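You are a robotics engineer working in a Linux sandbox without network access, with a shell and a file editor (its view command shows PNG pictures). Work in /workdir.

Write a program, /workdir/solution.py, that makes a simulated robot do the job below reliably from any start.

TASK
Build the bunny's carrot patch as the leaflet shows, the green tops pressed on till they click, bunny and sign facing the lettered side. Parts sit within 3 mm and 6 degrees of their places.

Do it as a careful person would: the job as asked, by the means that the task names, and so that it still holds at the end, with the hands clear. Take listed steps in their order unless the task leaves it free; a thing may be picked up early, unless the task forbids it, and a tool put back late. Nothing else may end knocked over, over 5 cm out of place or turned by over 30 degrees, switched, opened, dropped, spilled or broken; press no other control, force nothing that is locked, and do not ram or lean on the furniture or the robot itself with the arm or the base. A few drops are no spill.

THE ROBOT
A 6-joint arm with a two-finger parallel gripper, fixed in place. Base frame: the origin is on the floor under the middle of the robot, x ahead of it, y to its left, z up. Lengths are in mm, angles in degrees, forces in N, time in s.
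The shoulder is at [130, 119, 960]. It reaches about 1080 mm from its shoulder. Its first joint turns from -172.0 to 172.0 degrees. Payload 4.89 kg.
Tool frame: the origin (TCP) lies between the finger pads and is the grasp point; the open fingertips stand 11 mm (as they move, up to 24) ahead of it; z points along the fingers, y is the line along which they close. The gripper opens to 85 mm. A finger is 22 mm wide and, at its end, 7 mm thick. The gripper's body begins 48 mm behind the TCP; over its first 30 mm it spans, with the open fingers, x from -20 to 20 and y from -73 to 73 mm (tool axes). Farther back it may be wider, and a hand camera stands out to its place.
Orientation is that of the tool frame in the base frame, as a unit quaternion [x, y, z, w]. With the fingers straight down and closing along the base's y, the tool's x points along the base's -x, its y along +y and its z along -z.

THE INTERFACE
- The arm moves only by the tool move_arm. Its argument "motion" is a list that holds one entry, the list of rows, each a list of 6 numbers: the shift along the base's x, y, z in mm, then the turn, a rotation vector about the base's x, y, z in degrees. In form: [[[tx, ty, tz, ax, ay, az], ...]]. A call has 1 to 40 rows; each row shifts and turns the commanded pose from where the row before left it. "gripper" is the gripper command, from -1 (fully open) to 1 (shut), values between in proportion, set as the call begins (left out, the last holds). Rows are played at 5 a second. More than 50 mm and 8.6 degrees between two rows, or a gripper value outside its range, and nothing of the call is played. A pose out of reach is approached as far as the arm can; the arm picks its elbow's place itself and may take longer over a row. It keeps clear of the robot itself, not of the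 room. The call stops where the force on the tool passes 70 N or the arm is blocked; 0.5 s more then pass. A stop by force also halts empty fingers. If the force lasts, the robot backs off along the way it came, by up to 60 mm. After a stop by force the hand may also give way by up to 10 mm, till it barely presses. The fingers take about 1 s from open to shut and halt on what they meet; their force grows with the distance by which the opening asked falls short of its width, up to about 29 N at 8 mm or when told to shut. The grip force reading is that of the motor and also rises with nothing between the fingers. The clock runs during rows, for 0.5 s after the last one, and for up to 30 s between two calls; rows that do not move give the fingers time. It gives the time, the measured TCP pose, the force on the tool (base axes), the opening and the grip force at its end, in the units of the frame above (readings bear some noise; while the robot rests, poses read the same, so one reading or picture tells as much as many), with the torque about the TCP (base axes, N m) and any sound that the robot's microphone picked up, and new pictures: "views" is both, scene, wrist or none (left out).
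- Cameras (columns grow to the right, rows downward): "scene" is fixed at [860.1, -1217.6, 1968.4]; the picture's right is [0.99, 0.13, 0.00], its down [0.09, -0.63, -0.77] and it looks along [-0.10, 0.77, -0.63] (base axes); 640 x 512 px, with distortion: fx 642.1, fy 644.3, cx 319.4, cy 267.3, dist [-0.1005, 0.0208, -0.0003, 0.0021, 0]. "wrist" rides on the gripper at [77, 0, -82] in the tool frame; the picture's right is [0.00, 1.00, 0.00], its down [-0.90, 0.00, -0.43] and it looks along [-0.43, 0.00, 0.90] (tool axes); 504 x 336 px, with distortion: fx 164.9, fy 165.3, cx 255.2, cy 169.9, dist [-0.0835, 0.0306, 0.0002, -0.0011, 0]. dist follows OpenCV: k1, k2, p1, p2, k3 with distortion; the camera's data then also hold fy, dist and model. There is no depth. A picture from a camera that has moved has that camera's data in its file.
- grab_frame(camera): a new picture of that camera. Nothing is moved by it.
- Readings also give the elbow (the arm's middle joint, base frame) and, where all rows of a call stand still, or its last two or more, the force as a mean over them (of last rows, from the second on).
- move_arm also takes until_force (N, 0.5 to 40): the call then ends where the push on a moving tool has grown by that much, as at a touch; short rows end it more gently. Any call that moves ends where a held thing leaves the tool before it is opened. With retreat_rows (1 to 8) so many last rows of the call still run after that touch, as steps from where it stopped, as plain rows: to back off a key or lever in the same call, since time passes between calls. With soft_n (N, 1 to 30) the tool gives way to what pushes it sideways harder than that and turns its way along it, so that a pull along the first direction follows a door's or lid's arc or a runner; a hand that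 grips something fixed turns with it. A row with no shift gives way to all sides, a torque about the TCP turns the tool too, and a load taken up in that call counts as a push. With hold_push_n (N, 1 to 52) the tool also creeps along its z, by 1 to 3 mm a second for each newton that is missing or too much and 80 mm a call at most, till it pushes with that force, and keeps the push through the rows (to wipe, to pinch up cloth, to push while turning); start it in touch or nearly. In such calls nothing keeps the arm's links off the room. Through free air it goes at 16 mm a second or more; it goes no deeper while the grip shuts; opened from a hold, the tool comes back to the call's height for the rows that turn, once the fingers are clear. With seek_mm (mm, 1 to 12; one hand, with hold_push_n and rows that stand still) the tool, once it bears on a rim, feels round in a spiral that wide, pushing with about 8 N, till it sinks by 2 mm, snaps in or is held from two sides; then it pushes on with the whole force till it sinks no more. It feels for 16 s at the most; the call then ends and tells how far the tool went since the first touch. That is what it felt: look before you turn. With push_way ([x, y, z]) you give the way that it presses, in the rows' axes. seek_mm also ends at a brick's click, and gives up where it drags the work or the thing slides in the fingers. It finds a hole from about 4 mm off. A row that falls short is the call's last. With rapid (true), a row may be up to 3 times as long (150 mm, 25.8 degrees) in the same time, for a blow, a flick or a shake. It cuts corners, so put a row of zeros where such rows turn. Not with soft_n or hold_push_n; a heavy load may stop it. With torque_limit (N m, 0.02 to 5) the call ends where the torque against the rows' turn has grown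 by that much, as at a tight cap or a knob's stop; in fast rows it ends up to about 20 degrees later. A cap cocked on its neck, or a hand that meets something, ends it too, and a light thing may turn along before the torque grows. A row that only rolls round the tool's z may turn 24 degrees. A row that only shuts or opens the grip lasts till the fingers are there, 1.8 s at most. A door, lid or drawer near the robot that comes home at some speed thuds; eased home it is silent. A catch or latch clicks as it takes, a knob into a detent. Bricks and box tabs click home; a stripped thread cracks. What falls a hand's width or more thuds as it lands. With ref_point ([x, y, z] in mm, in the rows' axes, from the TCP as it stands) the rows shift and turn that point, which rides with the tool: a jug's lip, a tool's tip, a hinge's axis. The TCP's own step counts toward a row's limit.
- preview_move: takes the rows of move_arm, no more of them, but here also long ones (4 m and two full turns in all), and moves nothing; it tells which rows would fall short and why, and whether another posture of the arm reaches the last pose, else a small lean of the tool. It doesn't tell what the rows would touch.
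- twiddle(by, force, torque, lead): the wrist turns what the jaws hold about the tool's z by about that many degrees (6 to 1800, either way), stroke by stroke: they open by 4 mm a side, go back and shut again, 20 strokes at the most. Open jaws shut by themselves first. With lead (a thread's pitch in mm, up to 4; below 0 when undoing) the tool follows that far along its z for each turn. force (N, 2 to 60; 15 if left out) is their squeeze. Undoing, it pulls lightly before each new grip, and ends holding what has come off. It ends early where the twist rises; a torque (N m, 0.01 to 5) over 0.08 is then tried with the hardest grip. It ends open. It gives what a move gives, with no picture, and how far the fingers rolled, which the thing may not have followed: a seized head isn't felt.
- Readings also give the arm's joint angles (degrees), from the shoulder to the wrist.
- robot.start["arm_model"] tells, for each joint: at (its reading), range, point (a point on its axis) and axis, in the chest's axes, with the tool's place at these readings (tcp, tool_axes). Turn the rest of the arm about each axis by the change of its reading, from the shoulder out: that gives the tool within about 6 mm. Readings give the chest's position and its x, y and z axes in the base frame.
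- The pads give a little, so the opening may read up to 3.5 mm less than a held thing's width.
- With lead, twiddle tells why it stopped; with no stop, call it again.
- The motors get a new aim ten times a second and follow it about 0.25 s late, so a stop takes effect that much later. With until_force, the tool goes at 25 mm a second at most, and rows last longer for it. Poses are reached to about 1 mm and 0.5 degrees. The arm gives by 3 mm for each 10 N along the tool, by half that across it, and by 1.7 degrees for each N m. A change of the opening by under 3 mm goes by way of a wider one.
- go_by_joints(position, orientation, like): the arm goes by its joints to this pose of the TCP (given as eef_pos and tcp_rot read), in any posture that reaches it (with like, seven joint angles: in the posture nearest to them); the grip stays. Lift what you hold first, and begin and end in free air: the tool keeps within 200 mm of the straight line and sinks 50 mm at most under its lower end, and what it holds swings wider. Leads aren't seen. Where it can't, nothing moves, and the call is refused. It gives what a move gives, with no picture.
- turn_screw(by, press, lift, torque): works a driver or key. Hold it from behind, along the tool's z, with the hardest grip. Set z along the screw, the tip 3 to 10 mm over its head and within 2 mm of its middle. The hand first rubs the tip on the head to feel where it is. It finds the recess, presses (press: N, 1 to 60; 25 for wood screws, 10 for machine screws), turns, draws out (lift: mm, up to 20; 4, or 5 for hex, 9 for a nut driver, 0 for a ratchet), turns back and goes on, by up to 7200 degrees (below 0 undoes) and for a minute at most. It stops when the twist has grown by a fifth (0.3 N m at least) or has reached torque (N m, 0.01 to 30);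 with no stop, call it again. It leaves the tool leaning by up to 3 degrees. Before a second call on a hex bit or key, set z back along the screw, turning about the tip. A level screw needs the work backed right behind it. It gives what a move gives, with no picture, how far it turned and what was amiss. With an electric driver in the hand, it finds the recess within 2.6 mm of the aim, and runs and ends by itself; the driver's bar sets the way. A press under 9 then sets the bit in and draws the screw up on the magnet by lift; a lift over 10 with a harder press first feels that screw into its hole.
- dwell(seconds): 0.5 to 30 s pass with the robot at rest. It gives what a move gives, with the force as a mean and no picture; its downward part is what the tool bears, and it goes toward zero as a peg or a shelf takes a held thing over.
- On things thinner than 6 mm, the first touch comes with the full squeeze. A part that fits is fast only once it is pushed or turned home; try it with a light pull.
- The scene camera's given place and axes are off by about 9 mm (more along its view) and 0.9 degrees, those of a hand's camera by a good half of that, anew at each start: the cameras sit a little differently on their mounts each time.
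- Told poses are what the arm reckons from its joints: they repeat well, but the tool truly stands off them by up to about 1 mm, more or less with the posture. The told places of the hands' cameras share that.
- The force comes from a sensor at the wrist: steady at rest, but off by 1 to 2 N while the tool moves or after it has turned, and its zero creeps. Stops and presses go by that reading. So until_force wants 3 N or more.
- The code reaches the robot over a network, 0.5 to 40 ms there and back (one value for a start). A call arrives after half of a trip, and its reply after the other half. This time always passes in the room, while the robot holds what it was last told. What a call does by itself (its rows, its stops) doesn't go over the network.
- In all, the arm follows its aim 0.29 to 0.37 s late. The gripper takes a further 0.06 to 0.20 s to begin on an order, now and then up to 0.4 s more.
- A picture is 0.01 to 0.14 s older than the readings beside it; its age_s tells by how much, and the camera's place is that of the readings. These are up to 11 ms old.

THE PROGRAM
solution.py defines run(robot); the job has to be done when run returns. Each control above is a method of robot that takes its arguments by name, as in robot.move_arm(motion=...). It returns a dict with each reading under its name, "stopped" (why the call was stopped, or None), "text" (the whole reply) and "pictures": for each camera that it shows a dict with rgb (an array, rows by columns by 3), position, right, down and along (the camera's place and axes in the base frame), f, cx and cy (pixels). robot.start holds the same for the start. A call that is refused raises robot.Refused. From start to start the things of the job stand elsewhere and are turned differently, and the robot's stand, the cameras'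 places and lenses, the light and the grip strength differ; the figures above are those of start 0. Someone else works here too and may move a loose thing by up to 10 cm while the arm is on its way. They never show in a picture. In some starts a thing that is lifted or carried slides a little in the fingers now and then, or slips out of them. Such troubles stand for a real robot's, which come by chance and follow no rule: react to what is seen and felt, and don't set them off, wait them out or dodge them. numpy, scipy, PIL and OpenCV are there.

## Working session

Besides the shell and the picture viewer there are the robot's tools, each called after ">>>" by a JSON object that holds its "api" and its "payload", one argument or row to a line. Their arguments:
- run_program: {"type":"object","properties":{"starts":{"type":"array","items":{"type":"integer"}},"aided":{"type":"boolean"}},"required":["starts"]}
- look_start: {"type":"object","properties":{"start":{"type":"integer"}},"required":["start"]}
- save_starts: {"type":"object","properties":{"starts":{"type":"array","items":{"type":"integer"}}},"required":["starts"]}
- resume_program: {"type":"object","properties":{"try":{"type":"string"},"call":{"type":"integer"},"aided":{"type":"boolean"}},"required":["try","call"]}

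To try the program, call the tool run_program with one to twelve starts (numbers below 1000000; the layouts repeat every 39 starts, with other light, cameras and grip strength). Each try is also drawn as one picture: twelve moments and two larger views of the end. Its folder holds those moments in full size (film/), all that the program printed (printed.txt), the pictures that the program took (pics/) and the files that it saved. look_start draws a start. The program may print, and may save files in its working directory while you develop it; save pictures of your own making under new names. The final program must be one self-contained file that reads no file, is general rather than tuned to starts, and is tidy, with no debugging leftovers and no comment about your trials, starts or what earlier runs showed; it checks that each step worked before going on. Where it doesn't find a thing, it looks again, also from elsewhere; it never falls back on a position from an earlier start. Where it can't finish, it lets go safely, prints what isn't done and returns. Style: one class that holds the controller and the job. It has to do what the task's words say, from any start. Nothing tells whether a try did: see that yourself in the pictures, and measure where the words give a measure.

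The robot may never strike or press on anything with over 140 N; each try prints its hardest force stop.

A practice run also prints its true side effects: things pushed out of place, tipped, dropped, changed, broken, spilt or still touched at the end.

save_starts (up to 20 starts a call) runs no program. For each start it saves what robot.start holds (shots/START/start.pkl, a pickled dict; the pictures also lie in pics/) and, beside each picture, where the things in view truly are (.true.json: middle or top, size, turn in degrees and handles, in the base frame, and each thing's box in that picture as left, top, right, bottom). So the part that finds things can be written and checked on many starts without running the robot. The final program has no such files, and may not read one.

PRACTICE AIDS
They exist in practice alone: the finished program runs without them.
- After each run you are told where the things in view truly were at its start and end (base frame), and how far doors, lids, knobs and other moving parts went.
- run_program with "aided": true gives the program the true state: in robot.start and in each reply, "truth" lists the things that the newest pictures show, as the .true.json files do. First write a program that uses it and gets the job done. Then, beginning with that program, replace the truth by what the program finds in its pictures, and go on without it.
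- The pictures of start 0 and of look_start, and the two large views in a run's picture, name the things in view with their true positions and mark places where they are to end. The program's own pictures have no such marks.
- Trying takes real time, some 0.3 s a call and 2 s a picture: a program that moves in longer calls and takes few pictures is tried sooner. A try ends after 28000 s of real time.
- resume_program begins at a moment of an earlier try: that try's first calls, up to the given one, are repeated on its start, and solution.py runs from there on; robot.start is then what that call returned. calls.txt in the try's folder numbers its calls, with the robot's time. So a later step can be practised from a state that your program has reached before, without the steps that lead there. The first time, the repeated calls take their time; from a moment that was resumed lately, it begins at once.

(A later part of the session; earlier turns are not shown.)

```bash
cd /workdir && cat src/30_fit.py src/35_search.py
```

```text
    # ------------------------------------------------------------------ pictures

    def make_view(self, reply):
        """A picture of the hand camera with its lens, the tool's pose, and its colours in two forms."""
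        data = reply['pictures']['wrist']
        rgb = np.asarray(data['rgb'], np.float32)[..., :3]
        view = Record(rgb=rgb, tool=self.tool(), width=self.reply['width'],
                      focal=np.array([data['f'], data.get('fy', data['f'])]),
                      centre=np.array([data['cx'], data['cy']]), dist=np.array(data.get('dist', np.zeros(5)), float))
        view.linear = cv2.GaussianBlur((rgb / 255) ** 2, (0, 0), 0.6)
        view.log = np.log(cv2.GaussianBlur(rgb, (0, 0), 0.8) + 12)
        view.colours = {}
        return view

    def eye(self, view):
        return view.tool @ self.mount

    def project(self, view, points):
        """Pixels of points in the base frame; what the lens can't see lands far outside."""
        eye = self.eye(view)
        q = (points - eye[:3, 3]) @ eye[:3, :3]
        depth = np.maximum(q[..., 2], 1e-3)
        x, y = np.clip(q[..., 0] / depth, -4, 4), np.clip(q[..., 1] / depth, -4, 4)
        k1, k2, p1, p2, k3 = view.dist
        r = x * x + y * y
        gain = 1 + r * (k1 + r * (k2 + r * k3))
        uv = np.stack([x * gain + 2 * p1 * x * y + p2 * (r + 2 * x * x),
                       y * gain + p1 * (r + 2 * y * y) + 2 * p2 * x * y], -1) * view.focal + view.centre
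        limit = 1.5 * np.sum((np.array(view.rgb.shape[1::-1]) / 2 / view.focal) ** 2)
        uv[(q[..., 2] < 5) | (r > limit)] = -1000.0
        return uv

    @staticmethod
    def sample(image, uv, method=cv2.INTER_LINEAR):
        flat = np.asarray(uv, np.float32).reshape(-1, 2)
        count = len(flat)
        grid = np.zeros((count // 1024 + 1, 1024, 2), np.float32)
        grid.reshape(-1, 2)[:count] = flat
        values = cv2.remap(image, grid, None, method, borderMode=cv2.BORDER_REPLICATE)
        return values.reshape((-1,) + image.shape[2:])[:count].reshape(np.shape(uv)[:-1] + image.shape[2:])

    @staticmethod
    def inside(view, uv, margin=3):
        rows, columns = view.rgb.shape[:2]
        return (uv[..., 0] > margin) & (uv[..., 0] < columns - 1 - margin) & \
            (uv[..., 1] > margin) & (uv[..., 1] < rows - 1 - margin)

    def pose_in(self, view, thing):
        return view.tool @ thing.in_hand if thing.in_hand is not None else thing.pose

    def in_sight(self, view, points, skip=()):
        """Which points lie in the picture, screened neither by the hand nor by a known thing."""
        seen = self.inside(view, self.project(view, points))
        eye = self.eye(view)[:3, 3]
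        screens = [(self.pose_in(view, thing), self.shapes[thing.kind].solids) for thing in self.things
                   if thing not in skip]
        for pose, solids in screens + [(view.tool, self.finger_solids(view.width))]:
            if seen.any():
                back = np.linalg.inv(pose)
                seen[seen] = ~self.hidden(self.apply(back, eye), self.apply(back, points[seen]), solids)
        return seen

    def visible_edges(self, view, thing):
        """The thing's edge rows that show in the picture, with the outward side in columns 9 to 11."""
        shape, pose = self.shapes[thing.kind], self.pose_in(view, thing)
        eye = self.apply(np.linalg.inv(pose), self.eye(view)[:3, 3])
        edges = shape.edges
        sight = eye - edges[:, :3]
        sight /= np.linalg.norm(sight, axis=1)[:, None]
        first, second = np.sum(edges[:, 6:9] * sight, 1), np.sum(edges[:, 9:12] * sight, 1)
        mark = edges[:, 16] > 0
        outline = ~mark & (first * second < 0)
        sharp = np.sum(edges[:, 6:9] * edges[:, 9:12], 1) < 0.6
        crease = ~mark & sharp & (np.minimum(first, second) > 0.15)
        end_on = np.abs(np.sum(edges[:, 3:6] * sight, 1)) > 0.97
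        keep = (outline | crease | (mark & (first > 0.2))) & ~end_on
        edges, crease, mark = edges[keep], crease[keep], mark[keep]
        edges[~mark, 9:12] += edges[~mark, 6:9]
        edges[crease, 12:15] = 0
        edges[crease, 15] *= 0.5
        edges = edges[~self.hidden(eye, edges[:, :3], shape.solids)]
        edges = edges[self.in_sight(view, self.apply(pose, edges[:, :3]), [thing])]
        return edges if thing.in_hand is None else self.against_bed(view, self.apply(pose, edges[:, :3]), edges)

    def against_bed(self, view, points, edges):
        """Edges of a held part: those before a post are dropped, those before a hole are lighter than it."""
        back = np.linalg.inv(self.bed.pose)
        eye, points = self.apply(back, self.eye(view)[:3, 3]), self.apply(back, points)
        fall = np.maximum(eye[2] - points[:, 2:], 1e-3)
        on_bed, on_posts = (eye + (points - eye) * (eye[2] - z) / fall for z in (BED_TOP, POST_TOP))
        holes = np.array(CARROT_HOLES + (SIGN_HOLE, BUNNY_HOLE))
        at_hole = np.linalg.norm(on_bed[:, None, :2] - holes, axis=2).min(1) < 22
        edges[at_hole & (points[:, 2] < BED_TOP + 40) & ~edges[:, 12:15].any(1), 12:15] = LIGHT
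        at_post = np.all(np.abs(np.abs(on_posts[:, :2]) - (100, 66)) < 14, 1)
        return edges[~(at_post & (points[:, 2] < POST_TOP + 40))]

    def edge_geometry(self, view, thing, edges):
        """For edge rows: points, pixels, outward normals, pixel motion per mm, and weights."""
        pose = self.pose_in(view, thing)
        points = self.apply(pose, edges[:, :3])
        uv = self.project(view, points)
        rate = np.stack([self.project(view, points + 0.1 * axis) - uv for axis in np.eye(3)], -1) / 0.1
        tangent = np.einsum('nij,nj->ni', rate, edges[:, 3:6] @ pose[:3, :3].T)
        size = np.linalg.norm(tangent, axis=1) + 1e-9
        normal = np.c_[tangent[:, 1], -tangent[:, 0]] / size[:, None]
        outward = np.einsum('nij,nj->ni', rate, edges[:, 9:12] @ pose[:3, :3].T)
        normal *= np.where(np.sum(normal * outward, 1) < 0, -1, 1)[:, None]
        return points, uv, normal, rate, edges[:, 15] * np.minimum(size, 1.5)

    @staticmethod
    def edge_strength(step, tint):
        """From 0 to 1: how much a step of log colour, inner less outer, looks like this edge."""
        size = np.linalg.norm(step, axis=-1)
        agree = np.sum(step * tint, -1) >= 0
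        return size ** 2 / (size ** 2 + 0.12 ** 2) * np.where(agree, 1.0, 0.1)

    def find_edges(self, view, uv, normal, tint, reach):
        """Along each normal: the offset in pixels of the likeliest edge, and its strength."""
        offsets = np.arange(-np.ceil(reach) - 1.5, np.ceil(reach) + 1.6, 0.5)
        line = uv[:, None] + offsets[None, :, None] * normal[:, None]
        side = 0.7 * np.c_[-normal[:, 1], normal[:, 0]][:, None]
        profile = (self.sample(view.linear, line + side, cv2.INTER_CUBIC) +
                   self.sample(view.linear, line - side, cv2.INTER_CUBIC)).clip(0) / 2
        size = np.linalg.norm(profile[:, :-2] - profile[:, 2:], axis=2)
        log = np.log(255 * np.sqrt(profile) + 12)
        step = 2 * (log[:, 1:-3] - log[:, 3:-1])
        strength, contrast = self.edge_strength(step, tint[:, None]), np.linalg.norm(step, axis=2)
        before, here, after = size[:, :-2], size[:, 1:-1], size[:, 2:]
        peak = (here >= before) & (here > after)
        where = offsets[2:-2] + 0.25 * (before - after) / np.minimum(before - 2 * here + after, -1e-9) * peak
        merit = peak * strength * np.sqrt(contrast)
        best = np.argmax(merit * np.exp(-0.5 * (where / (0.6 * reach)) ** 2), 1)
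        index = np.arange(len(uv))
        return where[index, best], (peak * strength)[index, best]

    @staticmethod
    def twist_rate(points, frame):
        """How points move per mm and degree of a shift and turn in a frame's own axes."""
        axes = frame[:3, :3].T
        turn = np.radians(np.cross(axes[None], (points - frame[:3, 3])[:, None]))
        return np.concatenate([np.broadcast_to(axes, turn.shape), turn], 1).transpose(0, 2, 1)

    def nudge(self, thing, change, pivot):
        """Moves the thing's estimate by a shift and turn about a frame that rides on it."""
        motion = pivot @ self.twist(change[:3], change[3:]) @ np.linalg.inv(pivot)
        if thing.in_hand is not None:
            thing.in_hand = thing.in_hand @ motion
        else:
            self.shift(thing, thing.pose @ motion)

    def shift(self, thing, pose):
        """Sets a thing's estimate; what stands in it goes along."""
        for rider in self.riders(thing):
            self.shift(rider, pose @ np.linalg.inv(thing.pose) @ rider.pose)
        thing.pose = pose

    def riders(self, thing):
        return [other for other in self.things if other.holder is thing]

    def align(self, views, thing, spread, pivot=np.eye(4), tries=1500):
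        """Coarse search round the estimate for the pose whose edges meet those of the pictures."""
        spread = np.array(spread, float)
        for scale in (1.0, 0.35):
            changes = self.random.uniform(-1, 1, (tries, 6)) * spread * scale
            changes[0] = 0
            score = np.zeros(tries)
            for view in views:
                edges = self.visible_edges(view, thing)
                if not len(edges):
                    continue
                share = max(1, len(edges) * len(views) // 500)
                edges = edges[::share]
                points, uv, normal, rate, weight = self.edge_geometry(view, thing, edges)
                motion = rate @ self.twist_rate(points, self.pose_in(view, thing) @ pivot)
                moved = uv + np.einsum('nij,hj->hni', motion, changes)
                span = 1.0 + scale
                step = self.sample(view.log, moved - span * normal) - self.sample(view.log, moved + span * normal)
                score += share * self.edge_strength(step / span, edges[:, 12:15]) @ weight
            score *= 1 - 0.02 * np.sum((changes / np.maximum(spread, 1e-6)) ** 2, 1)
            self.nudge(thing, changes[np.argmax(score)], pivot)

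    def refine(self, views, thing, spread, pivot=np.eye(4), mount_spread=None, reaches=(3, 2, 1.5, 1.2, 1.2)):
        """Least squares on edges for a thing's pose and, if asked, the hand camera's mount.

        The spreads are the expected errors of the estimates. Gives the share of the edges that were
        met, the amount of edge in sight and the remaining uncertainty of the pose.
        """
        jitter = [0.3, 0.3, 0.3, 0.03, 0.03, 0.03] if len(views) > 1 and thing.in_hand is None else np.zeros(6)
        prior = np.r_[spread, np.zeros(6) if mount_spread is None else mount_spread, np.tile(jitter, len(views))]
        prior = 1 / np.maximum(prior, 1e-4) ** 2
        total, sighted = np.zeros(len(prior)), []
        met, amount, normal_matrix = 0.0, 0.0, np.diag(prior)
        for count, reach in enumerate(reaches):
            if count in (0, 2):
                sighted = [self.visible_edges(view, thing) for view in views]
            rows, misses, weights, amount = [], [], [], 0.0
            for k, (view, edges) in enumerate(zip(views, sighted)):
                if not len(edges):
                    continue
                points, uv, normal, rate, weight = self.edge_geometry(view, thing, edges)
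                across = np.einsum('ni,nij->nj', normal, rate)[:, None]
                row = np.zeros((len(uv), len(prior)))
                row[:, :6] = (across @ self.twist_rate(points, self.pose_in(view, thing) @ pivot))[:, 0]
                camera = -(across @ self.twist_rate(points, self.eye(view)))[:, 0]
                row[:, 6:12] = camera
                own = slice(12 + 6 * k, 18 + 6 * k)
                row[:, own] = camera
                uv = uv + (camera @ total[own])[:, None] * normal
                miss, strength = self.find_edges(view, uv, normal, edges[:, 12:15], reach)
                rows.append(row)
                misses.append(miss)
                weights.append(weight * strength)
                amount += weight.sum()
            if not rows:
                return Record(support=0.0, amount=0.0, error=np.array(spread, float))
            rows, misses, weights = np.vstack(rows), np.concatenate(misses), np.concatenate(weights)
            change = np.zeros(len(prior))
            for _ in range(6):
                trust = weights / (1 + ((misses - rows @ change) / (0.3 * reach)) ** 2) ** 2 / 0.6 ** 2
                normal_matrix = rows.T @ (rows * trust[:, None]) + np.diag(prior)
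                change = np.linalg.solve(normal_matrix, rows.T @ (trust * misses) - prior * total)
            met = weights[np.abs(misses - rows @ change) < 0.7].sum()
            total += change
            self.nudge(thing, change[:6] * (np.array(spread) > 0), pivot)
            if mount_spread is not None:
                self.mount = self.mount @ self.twist(change[6:9], change[9:12])
        return Record(support=met / amount, amount=amount, error=np.sqrt(np.diag(np.linalg.inv(normal_matrix)))[:6])

    # ------------------------------------------------------------------ finding things by their colours

    @staticmethod
    def hues(view):
        log = np.log(cv2.GaussianBlur(view.rgb, (0, 0), 0.9) + 4)
        return np.stack([log[..., 0] - log[..., 1], log[..., 2] - log[..., 1], log[..., 1]], -1)

    def learn_green(self, views):
        """Takes the table's green, the commonest greenish colour, as the measure for all colours."""
        hues = np.concatenate([self.hues(view)[::2, ::2].reshape(-1, 3) for view in views])
        weight = np.clip(-hues[:, 0] - hues[:, 1] - 0.12, 0, 0.12) * (hues[:, 2] > np.log(55))
        counts, reds, blues = np.histogram2d(hues[:, 0], hues[:, 1], 100, ((-0.6, 0.4), (-0.6, 0.4)), weights=weight)
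        red, blue = np.unravel_index(np.argmax(cv2.GaussianBlur(counts, (0, 0), 1.5)), counts.shape)
        near = np.hypot(hues[:, 0] - reds[red] - 0.005, hues[:, 1] - blues[blue] - 0.005) < 0.035
        self.green = np.median(hues[near & (weight > 0)], 0)

    def colour_map(self, view, name):
        if name not in view.colours:
            red, blue, red_spread, blue_spread, dark, light = COLOURS[name]
            hues = self.hues(view) - self.green
            distance = ((hues[..., 0] - red) / red_spread) ** 2 + ((hues[..., 1] - blue) / blue_spread) ** 2
            lit = np.clip(np.minimum(hues[..., 2] - dark, light - hues[..., 2]) / 0.15 + 0.5, 0, 1)
            view.colours[name] = (lit / (1 + (distance / 2.5) ** 2)).astype(np.float32)
        return view.colours[name]

    def open_area(self, view, screens):
        """A mask of the picture that is 0 on the hand and on the given things."""
        mask = np.ones(view.rgb.shape[:2], np.uint8)
        bodies = [(self.pose_in(view, thing), self.shapes[thing.kind].solids) for thing in screens]
        for pose, solids in bodies + [(view.tool, self.finger_solids(view.width))]:
            for body in solids:
                uv = self.project(view, self.apply(pose, body.outline))
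                uv = uv[uv[:, 0] > -999].round().astype(np.int32)
                if len(uv) > 2:
                    cv2.fillConvexPoly(mask, cv2.convexHull(uv), 0)
        mask[[0, -1]] = mask[:, [0, -1]] = 0
        return cv2.erode(mask, np.ones((3, 3), np.uint8)).astype(np.float32)

    def colour_score(self, views, masks, probes, poses):
        """For each pose: how well the probes meet their colours, 1 at best."""
        score = np.zeros(len(poses))
        for colour, share, local in probes:
            points = np.einsum('nij,kj->nki', poses[:, :3, :3], local) + poses[:, None, :3, 3]
            met, amount = np.full(len(poses), 0.15 * (share < 0)), np.full(len(poses), 0.15)
            for view, mask in zip(views, masks):
                uv = self.project(view, points)
                distance = np.linalg.norm(poses[:, :3, 3] - self.eye(view)[:3, 3], axis=1)
                weight = self.sample(mask, uv) * np.minimum(450 / distance, 1)[:, None] ** 2 / len(local)
                met += np.sum(weight * self.sample(self.colour_map(view, colour), uv), 1)
                amount += weight.sum(1)
            score += abs(share) * np.log(0.05 + 0.95 * (met / amount if share > 0 else 1 - met / amount))
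        return np.exp(score / sum(abs(share) for _, share, _ in probes))

    def scatter(self, pose, spread, count, pivot):
        """Random poses round this one; the spread is along the base's axes, about the pivot point."""
        changes = self.random.normal(size=(count, 6)) * spread
        changes[0] = 0
        turns, middle = Rotation.from_rotvec(changes[:, 3:], degrees=True).as_matrix(), self.apply(pose, pivot)
        poses = np.tile(pose, (count, 1, 1))
        poses[:, :3, :3] = turns @ pose[:3, :3]
        poses[:, :3, 3] = turns @ (pose[:3, 3] - middle) + middle + changes[:, :3]
        return poses

    def candidates(self, views, thing, centre, radius, stances, yaws, count, screens, loose=0.0):
        """The likeliest poses of a thing within a circle, by colour: a list of (score, pose).

        A stance is the thing's pose at the origin; loose (0 or 1) lets height and lean vary too.
        """
        shape, back = self.shapes[thing.kind], np.linalg.inv(thing.pose)
        probes = list(shape.probes)
        for rider in self.riders(thing):
            probes += [(colour, 0.15 * share, self.apply(back @ rider.pose, local))
                       for colour, share, local in self.shapes[rider.kind].probes]
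        masks = [self.open_area(view, screens) for view in views]
        step = float(np.clip(shape.high[0] / 8, 6, 14))
        offsets = np.arange(-radius, radius + 1, step)
        cells = np.stack(np.meshgrid(offsets, offsets, [0.0]), -1).reshape(-1, 3)
        cells = cells[np.hypot(cells[:, 0], cells[:, 1]) <= radius] + np.r_[centre[:2], 0]
        colour, _, local = probes[0]
        trials = []
        for stance in stances:
            core = np.tile(self.pose(z=self.apply(stance, local[0])[2]), (len(cells), 1, 1))
            core[:, :3, 3] += cells
            seen = self.colour_score(views, masks, [(colour, 1.0, self.lathe(((step / 2, 0),), 3))], core)
            likely = cells[np.argsort(-seen)[:min(np.sum(seen > 0.2), 2500)]]
            for yaw in yaws:
                poses = np.tile(self.pose(yaw=yaw) @ stance, (len(likely), 1, 1))
                poses[:, :2, 3] += likely[:, :2] - self.apply(self.pose(yaw=yaw) @ stance, local[0])[:2]
                trials.append(poses)
        trials = np.concatenate(trials)
        scores = self.colour_score(views, masks, probes, trials) if len(trials) else np.zeros(0)
        spread = np.array([step / 2, step / 2, 5 * loose, 10 * loose, 10 * loose, 6.0 * (len(yaws) > 1)])
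        found = []
        while len(found) < count and len(scores) and scores.max() > 0.25:
            pose = first = trials[np.argmax(scores)]
            for scale in (1.0, 1.0, 0.5, 0.3):
                poses = self.scatter(pose, scale * spread, 200, local[0])
                fine = self.colour_score(views, masks, probes, poses)
                pose = poses[np.argmax(fine)]
            found.append((fine.max(), pose))
            apart = np.linalg.norm(trials[:, :3, 3] - first[:3, 3], axis=1) > 5 * step
            turned = np.einsum('nij,ij->n', trials[:, :3, :3], first[:3, :3]) < 1 + 2 * np.cos(np.radians(40))
            trials, scores = trials[apart | turned], scores[apart | turned]
        return sorted(found, key=lambda entry: -entry[0])
```

```bash
cd /workdir && cat src/40_arm.py src/50_survey.py
```

```text
    # ------------------------------------------------------------------ the arm

    @staticmethod
    def joints_for(tool):
        """Turn, shoulder, elbow, pitch, side lean and roll for a tool pose, and the reach to spare."""
        axis = tool[:3, 2]
        wrist = tool[:3, 3] - HAND * axis - SHOULDER
        turn = np.arctan2(wrist[1], wrist[0]) - np.arcsin(OFFSET / max(np.hypot(*wrist[:2]), OFFSET))
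        out, left = np.array([np.cos(turn), np.sin(turn), 0]), np.array([-np.sin(turn), np.cos(turn), 0])
        back = np.cross(left, axis)
        back /= np.linalg.norm(back)
        u, v = (wrist + WRIST * back) @ out, wrist[2] + WRIST * back[2]
        span = np.hypot(u, v)
        elbow = np.arccos(np.clip((span ** 2 - UPPER_ARM ** 2 - FOREARM ** 2) / (2 * UPPER_ARM * FOREARM), -1, 1))
        shoulder = np.arctan2(v, u) + np.arctan2(FOREARM * np.sin(elbow), UPPER_ARM + FOREARM * np.cos(elbow))
        roll = np.arctan2(np.cross(back, tool[:3, 0]) @ axis, back @ tool[:3, 0])
        angles = turn, shoulder, elbow, np.arctan2(axis @ out, -axis[2]), np.arcsin(axis @ left), roll
        return np.degrees(angles), UPPER_ARM + FOREARM - span

    @staticmethod
    def arm_at(joints):
        """The tool pose at these joints, and points along the wrist and forearm."""
        turn, shoulder, elbow, pitch, side, roll = np.radians(joints)
        out, left = np.array([np.cos(turn), np.sin(turn), 0]), np.array([-np.sin(turn), np.cos(turn), 0])
        up = np.array([0, 0, 1.0])
        knee = SHOULDER + UPPER_ARM * (np.cos(shoulder) * out + np.sin(shoulder) * up)
        end = knee + FOREARM * (np.cos(shoulder - elbow) * out + np.sin(shoulder - elbow) * up)
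        axis = np.cos(side) * (np.sin(pitch) * out - np.cos(pitch) * up) + np.sin(side) * left
        back = -np.cos(pitch) * out - np.sin(pitch) * up
        wrist = end + OFFSET * left - WRIST * back
        across = np.cos(roll) * back + np.sin(roll) * np.cross(axis, back)
        tool = np.eye(4)
        tool[:3] = np.c_[across, np.cross(axis, across), axis, wrist + HAND * axis]
        links = [end + part * (knee - end) for part in (0.1, 0.2, 0.3)]
        links += [end + part * left for part in (-25, 15, 55, 95, OFFSET)]
        links += [wrist + part * back for part in (0, 50, 125)] + [wrist + part * axis for part in (-25, 40, 75)]
        return tool, np.array(links)

    def reachable(self, tool, spare=SPARE_REACH):
        joints, room = self.joints_for(tool)
        return room >= spare and abs(joints[5]) < ROLL_LIMIT and abs(joints[4]) < 55 and joints[2] < 160

    def hand_spheres(self, width):
        """Spheres (x, y, z, radius) in the tool frame that cover the hand and its camera."""
        y, tip = width / 2, self.finger_tip(width)
        shut = np.radians(47 * (1 - width / 85) - 7)
        spheres = [(80, 0, -98, 32), (50, 0, -115, 30), (0, 0, -68, 24), (0, 0, -100, 43), (0, 0, -130, 46)]
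        pad = ((y, tip), (y + 7.5, tip), (y + 11, tip - 6), (y + 14, tip - 13), (y + 14, tip - 22),
               (y + 15, tip - 32), (y, tip - 12), (y, tip - 25))
        outer = np.linspace((y + 25.5, tip - 51), (30.6 + 31.7 * np.cos(shut), 31.7 * np.sin(shut) - 83.5), 6)
        inner = np.linspace((y + 7.5, tip - 44), (13, -77.5), 5)
        for side in (-1, 1):
            spheres += [(x, side * u, z, 0) for u, z in pad for x in (-11, -5.5, 0, 5.5, 11)]
            spheres += [(x, side * u, z, 8) for u, z in outer for x in (-7.5, 7.5)]
            spheres += [(x, side * u, z, 7) for u, z in inner for x in (-14, 0, 14)]
        return np.array(spheres, float)

    def clearance(self, tools, width, load=None, things=None):
        """The least gap between the arm, with its load (kind, pose in the hand), and the table and things."""
        spheres = self.hand_spheres(width)
        points, radii = [], []
        for tool in tools:
            links = self.arm_at(self.joints_for(tool)[0])[1]
            points += [self.apply(tool, spheres[:, :3]), links]
            radii += [spheres[:, 3], np.full(len(links), LINK_RADIUS)]
        points, radii = np.vstack(points), np.concatenate(radii)
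        gap = np.min(points[:, 2] - radii) - self.table
        if load is not None:
            edges = self.shapes[load[0]].edges
            body = np.vstack([self.apply(tool @ load[1], edges[::len(edges) // 120 + 1, :3]) for tool in tools])
            points, radii = np.vstack([points, body]), np.r_[radii, np.zeros(len(body))]
        return min(gap, self.gaps(points, radii, self.others() if things is None else things).min())

    def others(self, *skipped):
        """The known things that are neither in the hand nor among the skipped ones."""
        return [thing for thing in self.things if thing.in_hand is None and thing not in skipped]

    def gaps(self, points, radii, things):
        """For each sphere, the gap to the nearest of the things."""
        gaps = np.full(len(points), 200.0)
        for thing in things:
            for frame, half, corner in self.shapes[thing.kind].blocks:
                frame = thing.pose @ frame
                q = np.maximum(np.abs((points - frame[:3, 3]) @ frame[:3, :3]) - half, 0)
                flat = np.maximum(np.hypot(q[:, 0], q[:, 1]) - corner, 0)
                gaps = np.minimum(gaps, np.hypot(flat, q[:, 2]) - radii)
        return gaps

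    def within_reach(self, tool):
        """The pose, drawn in towards the base as far as the arm's length asks."""
        tool = tool.copy()
        inward = np.r_[SHOULDER[:2] - tool[:2, 3], 0]
        for _ in range(4):
            lack = SPARE_REACH + 0.5 - self.joints_for(tool)[1]
            if lack > 0:
                tool[:3, 3] += 1.1 * lack * inward / np.linalg.norm(inward)
        return tool

    def column(self, tool, load=None):
        """Poses from this one up, till hand and load are above all the parts; an empty hand first draws back."""
        points = self.hand_spheres(40)
        lowest = np.min(self.apply(tool, points[:, :3])[:, 2] - points[:, 3])
        if load is not None:
            lowest = min(lowest, self.apply(tool @ load[1], self.shapes[load[0]].edges[:, :3])[:, 2].min())
        rise = max(self.table + ABOVE_PARTS - lowest, 0.0)
        poses = []
        for way in (0, 6, 12, 20, 30, DRAW_BACK, 56, 72, 90, 110, 135):
            back = min(way, DRAW_BACK) if load is None else 0.0
            poses.append(self.pose(z=way - back) @ tool @ self.pose(z=-back))
            if poses[-1][2, 3] >= tool[2, 3] + rise:
                break
        poses[-1] = self.pose(z=tool[2, 3] + rise - poses[-1][2, 3]) @ poses[-1]
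        return [self.within_reach(pose) for pose in poses]

    def sweep(self, stops):
        """Tool poses one row apart along which the joints run evenly from stop to stop."""
        poses = []
        for start, goal in zip(stops, stops[1:]):
            first, last = self.joints_for(start)[0], self.joints_for(goal)[0]
            fine = [self.arm_at(first + part * (last - first))[0] for part in np.linspace(0, 1, 9)]
            steps = np.array([self.row(a, b) for a, b in zip(fine, fine[1:])])
            size = np.maximum(np.linalg.norm(steps[:, :3], axis=1) / ROW_SHIFT,
                              np.linalg.norm(steps[:, 3:], axis=1) / ROW_TURN)
            count = int(np.ceil(1.05 * 8 * size.max() + 1e-6))
            poses += [self.arm_at(first + k / count * (last - first))[0] for k in range(1, count)] + [goal]
        return poses

    def route(self, start, goal, width, load=None):
        """A free way between two poses above the parts; a higher and nearer one if need be."""
        wanted = min(25.0, self.clearance([start, goal], width, load) - 1.0)
        best, best_gap = None, 2.0
        detours = [()] + [((rise, draw),) for rise, draw in ((30, 0), (40, 60), (90, 60), (120, 140), (200, 220))]
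        for detour in detours:
            stops = [start]
            for rise, draw in detour:
                for tool in (start, goal):
                    inward = SHOULDER[:2] - tool[:2, 3]
                    radius = np.linalg.norm(inward)
                    shift = inward / radius * np.clip(radius - 380, 0, draw)
                    stops.append(self.within_reach(self.pose(*shift, rise) @ tool))
            poses = self.sweep(stops + [goal])
            gap = self.clearance(poses, width, load)
            if gap >= wanted:
                return poses
            if gap > best_gap:
                best, best_gap = poses, gap
        return best

    # ------------------------------------------------------------------ moving

    def tool(self):
        tool = np.eye(4)
        tool[:3, :3] = Rotation.from_quat(self.reply['tcp_rot']).as_matrix()
        tool[:3, 3] = self.reply['eef_pos']
        return tool

    def load(self):
        return None if self.held is None else (self.held.kind, self.held.in_hand)

    @staticmethod
    def row(start, goal):
        turn = Rotation.from_matrix(goal[:3, :3] @ start[:3, :3].T).as_rotvec(degrees=True)
        return np.r_[goal[:3, 3] - start[:3, 3], turn]

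    def play(self, rows, **options):
        """Plays the rows and keeps the commanded pose, which the tool meets within the arm's dead band."""
        self.reply = self.robot.move_arm(motion=[[[float(v) for v in row] for row in rows]], **options)
        tool, command = self.tool(), self.command.copy()
        for row in rows:
            command[:3, :3] = self.twist(turn=row[3:])[:3, :3] @ command[:3, :3]
            command[:3, 3] += row[:3]
        if self.reply['stopped']:
            command[2, 3] = tool[2, 3]
        lag = self.untwist(np.linalg.inv(tool) @ command)
        lag = np.clip(lag, -DEAD_BAND, DEAD_BAND) * np.all(np.abs(lag) < 4 * DEAD_BAND)
        self.command = tool @ self.twist(lag[:3], lag[3:])
        if self.held is not None and self.reply['width'] < self.held.width - 4:
            thing, self.held = self.held, None
            thing.pose, thing.in_hand, thing.lost = tool @ thing.in_hand, None, True
            raise Missing(thing)
        return self.reply['stopped']

    def follow(self, poses, step=ROW_SHIFT, **options):
        """Moves through the poses. Gives the reason if the arm stopped on the way."""
        poses = list(poses)
        while poses:
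            rows, last = [], self.command
            while poses and len(rows) < 39:
                row = self.row(last, poses[0])
                count = int(max(1, np.ceil(np.linalg.norm(row[:3]) / step), np.ceil(np.linalg.norm(row[3:]) / ROW_TURN)))
                taken = min(count, 39 - len(rows))
                rows += [row / count] * taken
                if taken == count:
                    last = poses.pop(0)
            if self.play(rows + [np.zeros(6)], **options):
                return self.reply['stopped']
        return None

    def way_to(self, goal):
        """Poses that lead up from here and above the parts to a pose that is above them too."""
        way_up = self.column(self.command, self.load())
        poses = self.route(way_up[-1], goal, self.reply['width'], self.load())
        return None if poses is None else way_up[1:-1:2] + way_up[-1:] + poses

    def go(self, poses, step=ROW_SHIFT, **options):
        if self.follow(poses, step, **options):
            raise Trouble('the arm stopped on its way: ' + str(self.reply['stopped']))
        if np.linalg.norm(self.row(self.tool(), poses[-1])) > 6:
            raise Trouble('the arm fell short of its aim')

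    def travel(self, goal):
        poses = self.way_to(goal)
        if poses is None:
            raise Trouble('there is no free way for the arm')
        self.go(poses)

    def set_width(self, width):
        self.play([np.zeros(6)], gripper=float(np.clip(1 - 2 * width / 85, -1, 1)))

    def look(self):
        return self.make_view(self.robot.grab_frame(camera='wrist'))

    # ------------------------------------------------------------------ the survey

    def new_thing(self, kind, pose=np.eye(4), holder=None, depth=0.0):
        thing = Record(kind=kind, pose=pose.copy(), holder=holder, depth=depth, in_hand=None, width=0.0,
                       lost=False, front_known=SYMMETRY.get(kind) != 360, done=False)
        self.things.append(thing)
        return thing

    def forget(self, thing):
        self.things = [other for other in self.things if other is not thing and other.holder is not thing]

    def bearing(self, point):
        return float(np.degrees(np.arctan2(point[1] - SHOULDER[1], point[0] - SHOULDER[0])))

    def view_from_above(self, bearing, radius):
        self.travel(self.pose(SHOULDER[0], 0, self.table + 360, bearing) @ self.twist((radius, 0, 0), (0, -12, 0)) @ DOWN)
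        return self.look()

    def viewpoint(self, target, heading, slope, distance):
        """A tool pose above the parts whose camera sees the target along a heading, sloped from upright."""
        tool = self.pose(*target, heading) @ self.twist(turn=(0, 15 - slope, 0)) @ DOWN
        sight = np.array([-np.sin(np.radians(15)), 0, np.cos(np.radians(15))])
        tool = tool @ self.pose(*(-distance * sight - self.mount[:3, 3]))
        return self.column(self.within_reach(tool), self.load())[-1]

    def view_of(self, target, headings, slope=15.0, distance=270.0):
        """A picture of the target along the first heading that the arm can take, if any."""
        for heading in headings:
            for farther in (0, 50, 110):
                tool = self.viewpoint(target, heading, slope, distance + farther)
                if self.reachable(tool) and self.clearance([tool], self.reply['width'], self.load()) > 22:
                    if self.way_to(tool) is not None:
                        self.travel(tool)
                        return self.look()
        return None

    def fit(self, views, thing, spread, pivot=np.eye(4)):
        """Coarse search and least squares on the thing's edges, round its estimate."""
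        self.align(views, thing, spread, pivot, 600)
        return self.refine(views, thing, spread, pivot)

    def nearest(self, views, thing, count):
        """The views that show the thing largest."""
        points = self.apply(thing.pose, self.shapes[thing.kind].probes[0][2])
        sizes = [self.in_sight(view, points, [thing] + self.riders(thing)).mean() /
                 np.linalg.norm(self.eye(view)[:3, 3] - points[0]) for view in views]
        return [views[k] for k in np.argsort(sizes)[::-1][:count]]

    def locate(self, views, thing, centre, radius, yaws, count=3, screens=(), least=0.3):
        """Finds a thing that stands on the table: by its colours first, then by its edges."""
        before, best, best_merit = thing.pose, None, 0.0
        reach = self.shapes[thing.kind].high[0]
        spread = (4, 4, 0, 0, 0, 0 if thing.kind == 'carrot' else float(np.clip(250 / reach, 2, 14)))
        for score, pose in self.candidates(views, thing, centre, radius, [self.pose(z=self.table)], yaws, count, screens):
            self.shift(thing, pose)
            if score < least or self.overlaps(thing):
                continue
            near = self.nearest(views, thing, 3)
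            support = self.fit(near, thing, spread).support
            masks = [self.open_area(view, ()) for view in near]
            riding = [self.colour_score(near, masks, self.shapes[rider.kind].probes, rider.pose[None])[0]
                      for rider in self.riders(thing)]
            merit = score + support + (3 * np.mean(riding) if riding else 0)
            if support > 0.35 and merit > best_merit:
                best, best_merit = thing.pose, merit
        self.shift(thing, before if best is None else best)
        return best is not None

    def overlaps(self, thing):
        """Whether the thing's foot would lie inside another thing."""
        foot = self.apply(thing.pose, [(0, 0, 10)])
        return self.gaps(foot, 0, self.others(thing, *self.riders(thing)))[0] < 3

    def find_bed_and_leaflet(self):
        """Looks over the table from high up, from more places till both show."""
        tool = self.tool()
        self.follow([self.pose(z=max(0.0, self.table + 330 - tool[2, 3])) @ tool])
        bearings = (35, 0, -35) if self.bearing(tool[:3, 3]) > 0 else (-35, 0, 35)
        for extra, radius in ((bearings, 470), ((15, -18, -55), 530), ((-80, 65), 470)):
            self.overview += [self.view_from_above(bearing, radius) for bearing in extra]
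            self.learn_green(self.overview)
            self.things = []
            for kind, yaws in (('bed', range(0, 180, 12)), ('leaflet', range(-168, 0, 6))):
                screens, thing = list(self.things), self.new_thing(kind)
                found = self.candidates(self.overview, thing, (450, 0), 750, [self.pose(z=self.table)], yaws, 4, screens)
                if not found or found[0][0] < 0.55:
                    break
                thing.pose = found[0][1]
            else:
                self.bed, self.leaflet = self.things
                return
        raise Trouble('the bed or the leaflet is not to be seen')

    def calibrate(self):
        """Finds the hand camera's true mount, and the bed, from views all round the bed."""
        bed, views, poses = self.bed, [], []
        middle = self.apply(bed.pose, (0, 0, BED_TOP))
        for turn, slope in ((-140, 15), (-70, 35), (0, 45), (0, 0), (70, 35), (140, 15)):
            headings = self.bearing(middle) + turn * np.array([1, 0.8, 0.6])
            views.append(self.view_of(middle, headings, slope, 250))
        views = [view for view in views if view is not None]
        if len(views) < 3:
            raise Trouble('the bed can not be seen from enough sides')
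        self.solve_mount(views)
        self.overview += views

    def solve_mount(self, views):
        bed, corners = self.bed, self.box(-100, 100, -66, 66, 0, POST_TOP)
        for reach in (16, 5):
            start, seen = bed.pose, []
            for view in views:
                bed.pose = start
                self.align([view], bed, (reach, reach, reach, 0, 0, reach / 4), tries=3000)
                support = self.fit([view], bed, (3, 3, 3, 1, 1, 1)).support
                seen.append((view, support, self.apply(np.linalg.inv(self.eye(view)) @ bed.pose, corners)))
            off = self.untwist(np.linalg.inv(self.told_mount) @ self.mount)

            def misses(x):
                mount, pose = self.mount @ self.twist(x[:3], x[3:6]), start @ self.pose(*x[6:])
                gaps = [support ** 2 * (self.apply(view.tool @ mount, points) - self.apply(pose, corners))
                        for view, support, points in seen]
                return np.r_[np.ravel(gaps), (off + x[:6]) / MOUNT_SPREAD, (pose[2, 3] - TABLE) / 4]

            x = least_squares(misses, np.zeros(10), loss='soft_l1', f_scale=0.7).x
            self.mount, bed.pose = self.mount @ self.twist(x[:3], x[3:6]), start @ self.pose(*x[6:])
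            if self.hole_darkness(views, bed.pose @ self.pose(yaw=180)) > self.hole_darkness(views, bed.pose):
                bed.pose = bed.pose @ self.pose(yaw=180)
        for _ in range(3):
            fit = self.refine(views, bed, (2, 2, 2, 0, 0, 1), mount_spread=MOUNT_SPREAD, reaches=(2, 1.5, 1.2, 1.2))
        if fit.support < 0.5:
            raise Trouble('the pictures of the bed do not agree')
        self.table = bed.pose[2, 3]
        self.leaflet.pose[2, 3] = self.table

    def hole_darkness(self, views, pose):
        """How much darker the bed's holes are than their mirror places; the three round ones are in front."""
        holes = np.array([(x + u, y + v, BED_TOP) for x, y in CARROT_HOLES + (BUNNY_HOLE,)
                          for u, v in ((0, 0), (6, 0), (-6, 0), (0, 6), (0, -6))])
        return -np.mean([self.sample(view.log, self.project(view, self.apply(pose, holes))) for view in views])

    def find_holders(self):
        """Finds the two holders with the parts in them, and places the leaflet more exactly."""
        self.fit(self.nearest(self.overview, self.leaflet, 4), self.leaflet, (16, 16, 0, 0, 0, 3))
        self.rack, self.tray = self.new_thing('rack'), self.new_thing('tray')
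        for y, kind in RACK_SLOTS:
            self.new_thing(kind, self.pose(0, y, HOLDER_FLOOR), self.rack, RACK_TOP - HOLDER_FLOOR)
        for x, y in TRAY_PEGS:
            self.new_thing('top', self.pose(x, y, TRAY_TOP), self.tray, PEG_LENGTH)
        self.new_thing('sign', self.pose(*TRAY_SIGN, HOLDER_FLOOR), self.tray, TRAY_TOP - HOLDER_FLOOR)
        for holder in (self.tray, self.rack):
            for bearing in (None, -55, 55, -20, 20):
                if bearing is not None:
                    self.overview.append(self.view_from_above(bearing, 560))
                if self.locate(self.overview, holder, (450, 0), 750, range(0, 360, 12), 4):
                    break
            else:
                raise Trouble('a parts holder is not to be seen')

    def find_loose_parts(self):
        """Finds the carrots and the bunny, which stand anywhere round the bed and the holders."""
        missing, middle = ['carrot'] * 3 + ['bunny'], self.tray.pose[:3, 3]
        bearing = self.bearing(middle)
        rounds = ((((-90, 120), 0), ((130, 90), 30), ((130, -130), -30), ((-70, -170), 0)),
                  (((0, 0), 90), ((0, 0), -90), ((220, 0), 0), ((0, 300), 0)), (((0, 520), 0), ((0, -300), 40)))
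        for places in rounds:
            for (x, y), turn in places:
                target = self.apply(self.pose(*middle, bearing), (x, y, 40))
                view = self.view_of(target, bearing + np.array([turn, 0, -40, 40]), 15, 300)
                self.overview += [view] if view is not None else []
            for kind in list(missing):
                screens, thing = list(self.things), self.new_thing(kind)
                yaws = (0,) if kind == 'carrot' else range(0, 180, 20)
                if self.locate(self.overview, thing, self.bed.pose[:3, 3], 800, yaws, 4, screens):
                    missing.remove(kind)
                else:
                    self.forget(thing)
            if not missing:
                return
        raise Trouble('not to be seen: ' + ', '.join(missing))
```

```bash
cd /workdir && cat src/60_plan.py src/70_track.py src/80_job.py
```

```text
    # ------------------------------------------------------------------ choosing a grasp and a place

    def grasps(self, thing):
        """The ways to hold a part, the best first: tool pose in the part's frame, width and cost."""
        grasps = [Record(tool=self.pose(x, 0, z, yaw) @ self.twist(turn=(0, lean, 0)) @ DOWN @ self.pose(z=-PAD_AHEAD),
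                         width=width, cost=cost + abs(lean) / 4, least_gap=LEAST_GAP)
                  for x, z, yaws, width, cost in HOLDS[thing.kind] for yaw in yaws for lean in LEANS]
        return sorted(grasps, key=lambda grasp: grasp.cost)

    def way_cost(self, thing, pose, in_hand, width, depth, least_gap=LEAST_GAP):
        """How awkward it is for the hand to come to the part at this pose, or to leave it, laden or empty."""
        tool, load = pose @ np.linalg.inv(in_hand), (thing.kind, in_hand)
        if tool[2, 2] > -0.25 or not self.reachable(tool) or not self.reachable(self.pose(z=depth + 12) @ tool):
            return np.inf
        others = self.others(thing)
        if self.clearance([tool], width, None, others) < least_gap:
            return np.inf
        laden, empty = self.column(tool, load), self.column(tool)
        if not all(self.reachable(step) for step in laden + empty):
            return np.inf
        gap = self.clearance(laden + empty, width, None, others)
        drawn_in = [step for step in laden if not np.allclose(step[:2, 3], tool[:2, 3])]
        if drawn_in:
            gap = min(gap, self.clearance(drawn_in, width, load, others))
        if min(gap, self.clearance(empty, width, None, [Record(kind=thing.kind, pose=pose)])) < least_gap:
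            return np.inf
        return max(0.0, 14 - gap) ** 2 / 6 + 0.3 * len(drawn_in) + max(0.0, abs(self.joints_for(tool)[0][5]) - 150) / 3

    @staticmethod
    def seat_pose(seat, place):
        return place if seat.holder is None else seat.holder.pose @ place

    def best_place(self, thing, in_hand, width, seat, known=None):
        """The easiest of the seat's places for the part so held, and its cost."""
        known, costs = {} if known is None else known, []
        for place in seat.places:
            pose = self.seat_pose(seat, place)
            key = tuple((pose @ np.linalg.inv(in_hand)).round(2).ravel())
            if key not in known:
                known[key] = self.way_cost(thing, pose, in_hand, width + LEAVING_PLAY, seat.depth)
                known[key] += abs(self.joints_for(pose @ np.linalg.inv(in_hand))[0][5]) / 200
            costs.append(known[key])
        return seat.places[int(np.argmin(costs))], min(costs)

    def plan(self, thing, seat):
        """The best grasp with which the part can be both taken and set on the seat, and its cost."""
        best, best_cost, known = None, np.inf, {}
        for grasp in self.grasps(thing):
            if grasp.cost >= best_cost:
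                break
            in_hand, width = np.linalg.inv(grasp.tool), grasp.width + TAKING_PLAY
            cost = grasp.cost + self.way_cost(thing, thing.pose, in_hand, width, thing.depth, grasp.least_gap)
            if cost < best_cost:
                cost += self.best_place(thing, in_hand, grasp.width, seat, known)[1]
            if cost < best_cost:
                best, best_cost = grasp, cost
        return best, best_cost

    def new_seat(self, holder, place, depth, turn, stances=(np.eye(4),)):
        """Where a part is to stand: its poses in the holder's frame, and how deep it goes in there."""
        places = [place @ self.pose(yaw=yaw) @ stance for yaw in range(0, 360, turn) for stance in stances]
        return Record(holder=holder, places=places, depth=depth)

    def steps(self):
        """The leaflet's steps in their order: the kind of part, and its seat."""
        def in_bed(kind, x, y, yaw=0):
            rim, depth = (POST_TOP, POST_TOP - BED_TOP) if 'fence' in kind else (BED_TOP, HOLE_DEPTH)
            return kind, self.new_seat(self.bed, self.pose(x, y, rim - depth, yaw), depth, SYMMETRY[kind])

        yield in_bed('long fence', 0, 66)
        yield in_bed('short fence', -100, 0, 90)
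        yield in_bed('short fence', 100, 0, 90)
        yield in_bed('sign', *SIGN_HOLE)
        yield in_bed('bunny', *BUNNY_HOLE)
        for hole in CARROT_HOLES:
            yield in_bed('carrot', *hole)
        for carrot in [thing for thing in self.riders(self.bed) if thing.kind == 'carrot']:
            turn = self.yaw_of(self.bed.pose) - self.yaw_of(carrot.pose)
            yield 'top', self.new_seat(carrot, self.pose(z=CARROT_SHOULDER, yaw=turn), PEG_LENGTH, SYMMETRY['top'])
        yield in_bed('long fence', 0, -66)

    def free_spots(self, thing, count):
        """Places on the bare table, well within reach, with the most room round them."""
        spots = self.grid(range(150, 900, 25), range(-850, 851, 25), (self.table,))
        radius = np.linalg.norm(spots[:, :2] - SHOULDER[:2], axis=1)
        spots = spots[(radius > 380) & (radius < 820)]
        poses = np.array([self.pose(*spot) for spot in spots])
        probes = [('table', 1.0, self.lathe(((25, 0), (70, 0)), 8))]
        bare = self.colour_score(self.overview, [self.open_area(view, ()) for view in self.overview], probes, poses)
        room = self.gaps(spots + (0, 0, 10), 0, self.others(thing))
        way = np.linalg.norm(spots - self.bed.pose[:3, 3], axis=1) + np.linalg.norm(spots - thing.pose[:3, 3], axis=1)
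        merit = np.where((bare > 0.6 * bare.max()) & (room > 45), np.minimum(room, 130) - 0.08 * way, -np.inf)
        chosen = []
        while len(chosen) < count and np.isfinite(merit.max()):
            chosen.append(poses[np.argmax(merit)])
            merit[np.linalg.norm(spots - chosen[-1][:3, 3], axis=1) < 120] = -np.inf
        return chosen

    def rests(self, thing):
        """Seats where a part can be set down to be taken in a better way, the most helpful first."""
        if thing.kind in ('carrot', 'top', 'bunny'):
            for spot in self.free_spots(thing, 4):
                yield self.new_seat(None, spot, 0.0, 30)

    # ------------------------------------------------------------------ keeping track of things

    def base_of(self, thing):
        return thing if thing.holder is None else self.base_of(thing.holder)

    def confirm(self, views, thing, spread):
        """Fits the thing round its estimate; it is missing if the pictures don't bear that out."""
        before = thing.pose
        fit = self.fit(views, thing, spread)
        if fit.amount < 20 or fit.support < 0.4:
            self.shift(thing, before)
            if fit.amount >= 20:
                raise Missing(thing)

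    def track(self, views, thing):
        """Brings the estimates of a thing, and of what it stands in, up to date."""
        base = self.base_of(thing)
        self.confirm(views, base, (3, 3, 0.4, 0, 0, {'carrot': 0, 'top': 5, 'bunny': 5}.get(base.kind, 1)))
        if thing is not base:
            turn = 0 if thing.kind == 'carrot' else 1
            self.confirm(views, thing, (0.7, 0.7, 0.2, 2.5 if thing.kind == 'sign' else 0.3, 0.1, turn))

    def watch(self, view):
        """Checks that the things round the hand still stand where they did."""
        for thing in self.others(self.leaflet, *self.excused):
            if thing.holder is None and np.linalg.norm(thing.pose[:2, 3] - view.tool[:2, 3]) < 280:
                before = thing.pose
                fit = self.refine([view], thing, (2, 2, 0.5, 0, 0, 1), reaches=(3, 1.5))
                self.shift(thing, before)
                if fit.amount > 40 and fit.support < 0.3:
                    raise Missing(thing)

    def track_held(self, view):
        """Follows the held part if it has slid or turned in the fingers, and tells whether it has."""
        thing, before = self.held, self.held.in_hand
        pads = np.linalg.inv(before) @ self.pose(z=PAD_AHEAD)
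        pads[:3, :3] = self.pose_in(view, thing)[:3, :3].T @ self.upright(view.tool)
        self.align([view], thing, (1, 0.5, 9, 0, 4, 0), pads)
        self.refine([view], thing, (0.7, 0.4, 4, 0.4, 2, 0.3), pads)
        change = self.untwist(np.linalg.inv(pads) @ np.linalg.inv(before) @ thing.in_hand @ pads)
        moved = abs(change[2]) > 1.5 or abs(change[4]) > 1.5 or np.hypot(*change[:2]) > 1.2
        if not moved:
            thing.in_hand = before
            self.nudge(thing, 0.4 * change, pads)
        return moved

    @staticmethod
    def upright(tool):
        """Axes with y along the line on which the fingers close and z as near upright as may be."""
        x = np.cross(tool[:3, 1], (0, 0, 1))
        x /= np.linalg.norm(x)
        return np.c_[x, tool[:3, 1], np.cross(x, tool[:3, 1])]

    def front_shown(self, views, thing):
        """From -1 to 1: whether the pictures show the sign's writing or the bunny's belly on its -y side."""
        votes, amount = 0.0, 0.3
        for view in views:
            sight = self.apply(np.linalg.inv(thing.pose), self.eye(view)[:3, 3]) - (0, 0, 80)
            distance = np.linalg.norm(sight)
            if abs(sight[1]) < 0.3 * distance or distance > 480:
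                continue
            y = (np.sign(sight[1]) * self.shapes[thing.kind].high[1],)
            if thing.kind == 'bunny':
                mark, tint = self.grid((-4, 4), y, (42, 48, 54)), np.array([-0.6, 1.0, 2.8])
                ground = np.vstack([self.grid((-6, 6), y, (20, 72)), self.grid((-18, 18), y, (50,))])
            else:
                mark, tint = self.grid(range(-15, 16, 6), y, (109, 112, 118, 121)), np.array([0.9, -2.0, -2.4])
                ground = self.grid((-26, 26), y, (108, 115, 122))
            mark, ground = self.apply(thing.pose, mark), self.apply(thing.pose, ground)
            if self.in_sight(view, np.vstack([mark, ground]), [thing]).all():
                hues = self.hues(view)
                step = self.sample(hues, self.project(view, mark)).mean(0) - \
                    self.sample(hues, self.project(view, ground)).mean(0)
                weight = abs(sight[1]) / distance * (300 / distance) ** 2
                votes -= np.sign(sight[1]) * weight * np.clip(3 * (step @ tint - 0.5), -1, 1)
                amount += weight
        return votes / amount

    def find_front(self, thing):
        """Looks at the part from both sides and turns its estimate so that -y is its front."""
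        middle, views = self.apply(thing.pose, (0, 0, 80)), []
        for side, slope in ((90, 45), (-90, 45), (90, 30), (-90, 30)):
            view = self.view_of(middle, self.yaw_of(thing.pose) + side + np.array([0, 25, -25, 45, -45]), slope, 230)
            if view is not None:
                views.append(view)
                self.track([view], thing)
            vote = self.front_shown(views, thing)
            if abs(vote) > 0.5:
                break
        if abs(vote) < 0.2:
            raise Trouble(f'the front of the {thing.kind} can not be told')
        if vote < 0:
            thing.pose = thing.pose @ self.pose(yaw=180)
        thing.front_known = True

    def views_round(self, point, count=3):
        """Pictures of a place from several sides."""
        views = []
        for turn, slope in ((-100, 25), (0, 30), (100, 25), (-150, 10), (50, 45), (-50, 45))[:count]:
            views.append(self.view_of(point, self.bearing(point) + turn * np.array([1, 0.7, 0.4]), slope, 290))
        return [view for view in views if view is not None]

    def find_again(self, thing):
        """Looks for a thing that was moved, or that fell."""
        before = thing.pose
        centre = np.r_[before[:2, 3], self.table + 30]
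        views = self.views_round(centre)
        if thing.holder is None and not thing.lost:
            yaws = (0,) if thing.kind == 'carrot' else self.yaw_of(before) + np.arange(-84, 85, 12)
            screens = [other for other in self.others(thing) if self.base_of(other) is not thing]
            if self.locate(views, thing, centre, 130, yaws, 4, screens):
                if np.linalg.norm(thing.pose[:3, 3] - before[:3, 3]) < 4:
                    self.excused.append(thing)
                else:
                    thing.front_known = SYMMETRY.get(thing.kind) != 360
                return
        self.search(thing, views)

    def search(self, thing, views):
        self.views_round(np.r_[thing.pose[:2, 3], self.table + 30], 5)
        self.forget(thing)
        raise Trouble(f'the {thing.kind} is not to be found')

    # ------------------------------------------------------------------ taking and setting parts

    def way_down(self, goal):
        """The poses of the goal's column that lie below the tool, downwards."""
        poses = self.column(goal, self.load())
        return [step for step in poses[:0:-1][1::2] if step[2, 3] < self.command[2, 3] - 5] + poses[:1]

    def take(self, thing, grasp):
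        """Grips the part."""
        self.travel(self.column(thing.pose @ grasp.tool)[-1])
        self.set_width(grasp.width + TAKING_PLAY)
        view = self.look()
        self.track([view], thing)
        self.watch(view)
        self.go([step for step in self.column(thing.pose @ grasp.tool)[:4:-1][1::2]] +
                [thing.pose @ grasp.tool @ self.pose(z=-DRAW_BACK)])
        self.track([self.look()], thing)
        goal = thing.pose @ grasp.tool
        self.go([goal @ self.pose(z=-DRAW_BACK), goal], 5, until_force=6)
        self.set_width(0)
        if abs(self.reply['width'] - grasp.width) > 3:
            self.set_width(grasp.width + TAKING_PLAY)
            raise Missing(thing)
        miss = self.untwist(np.linalg.inv(self.tool()) @ goal)
        thing.in_hand = self.twist(miss[:3] * (1, 0, 1), miss[3:] * (0, 1, 0)) @ np.linalg.inv(grasp.tool)
        self.held, thing.holder, thing.width = thing, None, self.reply['width']

    def aim(self, seat, place, rise=0.0):
        """The tool pose that has the held part so far above its place."""
        return self.pose(z=rise) @ self.seat_pose(seat, place) @ np.linalg.inv(self.held.in_hand)

    def sight(self, seat):
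        """Looks at the seat and at the held part; tells whether that has moved in the fingers."""
        view = self.look()
        if seat.holder is not None:
            self.track([view], seat.holder)
        return view, self.track_held(view)

    def lower(self, seat, place, offset):
        """Lowers the held part till it touches. Gives the height that is then left above its place."""
        def down(*stages, force=4):
            poses, last = [], self.command[2, 3] - self.aim(seat, place)[2, 3]
            for rise, step in stages:
                if rise < last:
                    heights = np.linspace(last, rise, int(np.ceil((last - rise) / step)) + 1)[1:]
                    poses += [self.pose(*offset) @ self.aim(seat, place, height) for height in heights]
                    last = rise
            return self.follow(poses, until_force=force)

        entering, rest = (seat.depth - 7, 1.8), ((5, 4), (-12, 1.8))
        if seat.depth < 30:
            down(entering, *rest)
        elif not down(entering) and not self.sight(seat)[1]:
            down(*rest)
        return self.tool()[2, 3] - self.aim(seat, place)[2, 3]

    def set_down(self, seat):
        """Carries the held part to the seat, lowers it till it stands there, and lets go."""
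        thing = self.held
        place = self.best_place(thing, thing.in_hand, thing.width, seat)[0]
        self.travel(self.column(self.aim(seat, place), self.load())[-1])
        self.watch(self.sight(seat)[0])
        self.go(self.way_down(self.aim(seat, place, seat.depth + 18)))
        for offset in OFFSETS:
            self.sight(seat)
            self.go([self.pose(*offset) @ self.aim(seat, place, seat.depth + 5)])
            height = self.lower(seat, place, offset)
            if thing.kind == 'top' and seat.holder is not None and height < seat.depth - 2:
                self.press_on()
                break
            if height < 2.5:
                break
            self.go([self.pose(z=seat.depth + 18 - height) @ self.command], 10)
        else:
            raise Trouble(f'the {thing.kind} does not go into its place')
        self.release(seat, place)

    def press_on(self):
        self.follow([self.pose(z=-20) @ self.command], 1, until_force=30)

    def release(self, seat, place):
        thing = self.held
        thing.pose, thing.holder, thing.depth = self.seat_pose(seat, place), seat.holder, seat.depth
        self.held = thing.in_hand = None
        self.set_width(thing.width + LEAVING_PLAY)
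        self.go([self.command @ self.pose(z=-DRAW_BACK)], 10)

    def sits(self, thing, seat):
        """Whether the part is seen to stand in its place."""
        view = self.look()
        self.track([view], seat.holder)
        place = thing.pose
        fit = self.fit([view], thing, (0.6, 0.6, 5, 2.5, 1, 0 if thing.kind == 'carrot' else 1))
        middle = (0, 0, self.shapes[thing.kind].high[2] / 2)
        miss = np.linalg.norm(self.apply(thing.pose, middle) - self.apply(place, middle))
        if fit.support < 0.4:
            thing.pose = place
            raise Missing(thing)
        if miss < 2.2:
            thing.pose = place
        return miss < 2.2

    # ------------------------------------------------------------------ the job

    def advance(self, thing, seat):
        """Brings the part to its seat, or else to a rest on the way. Tells whether it now sits there."""
        if self.held is None and not thing.front_known:
            self.find_front(thing)
        for target in itertools.chain([seat], self.rests(thing)):
            if self.held is None:
                grasp, cost = self.plan(thing, target)
            else:
                grasp, cost = None, self.best_place(thing, thing.in_hand, thing.width, target)[1]
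            if cost < 50:
                if grasp is not None:
                    self.take(thing, grasp)
                self.set_down(target)
                return target is seat and self.sits(thing, seat)
        raise Trouble(f'there is no way to bring the {thing.kind} to its place')

    def install(self, kind, seat):
        """Does one step of the leaflet, with the part that is easiest to bring there."""
        parts = [thing for thing in self.things if thing.kind == kind and not thing.done]
        thing = min(parts, key=lambda part: self.plan(part, seat)[1] if len(parts) > 1 else 0)
        self.excused, missing = [], None
        for _ in range(4):
            try:
                if missing is not None:
                    self.find_again(missing)
                    missing = None
                if self.advance(thing, seat):
                    thing.done = True
                    return
            except Missing as trouble:
                missing = trouble.thing
        raise Trouble(f'the {kind} could not be set in its place')

    def build(self):
        self.find_bed_and_leaflet()
        self.calibrate()
        self.find_holders()
        self.find_loose_parts()
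        for kind, seat in self.steps():
            self.install(kind, seat)
```

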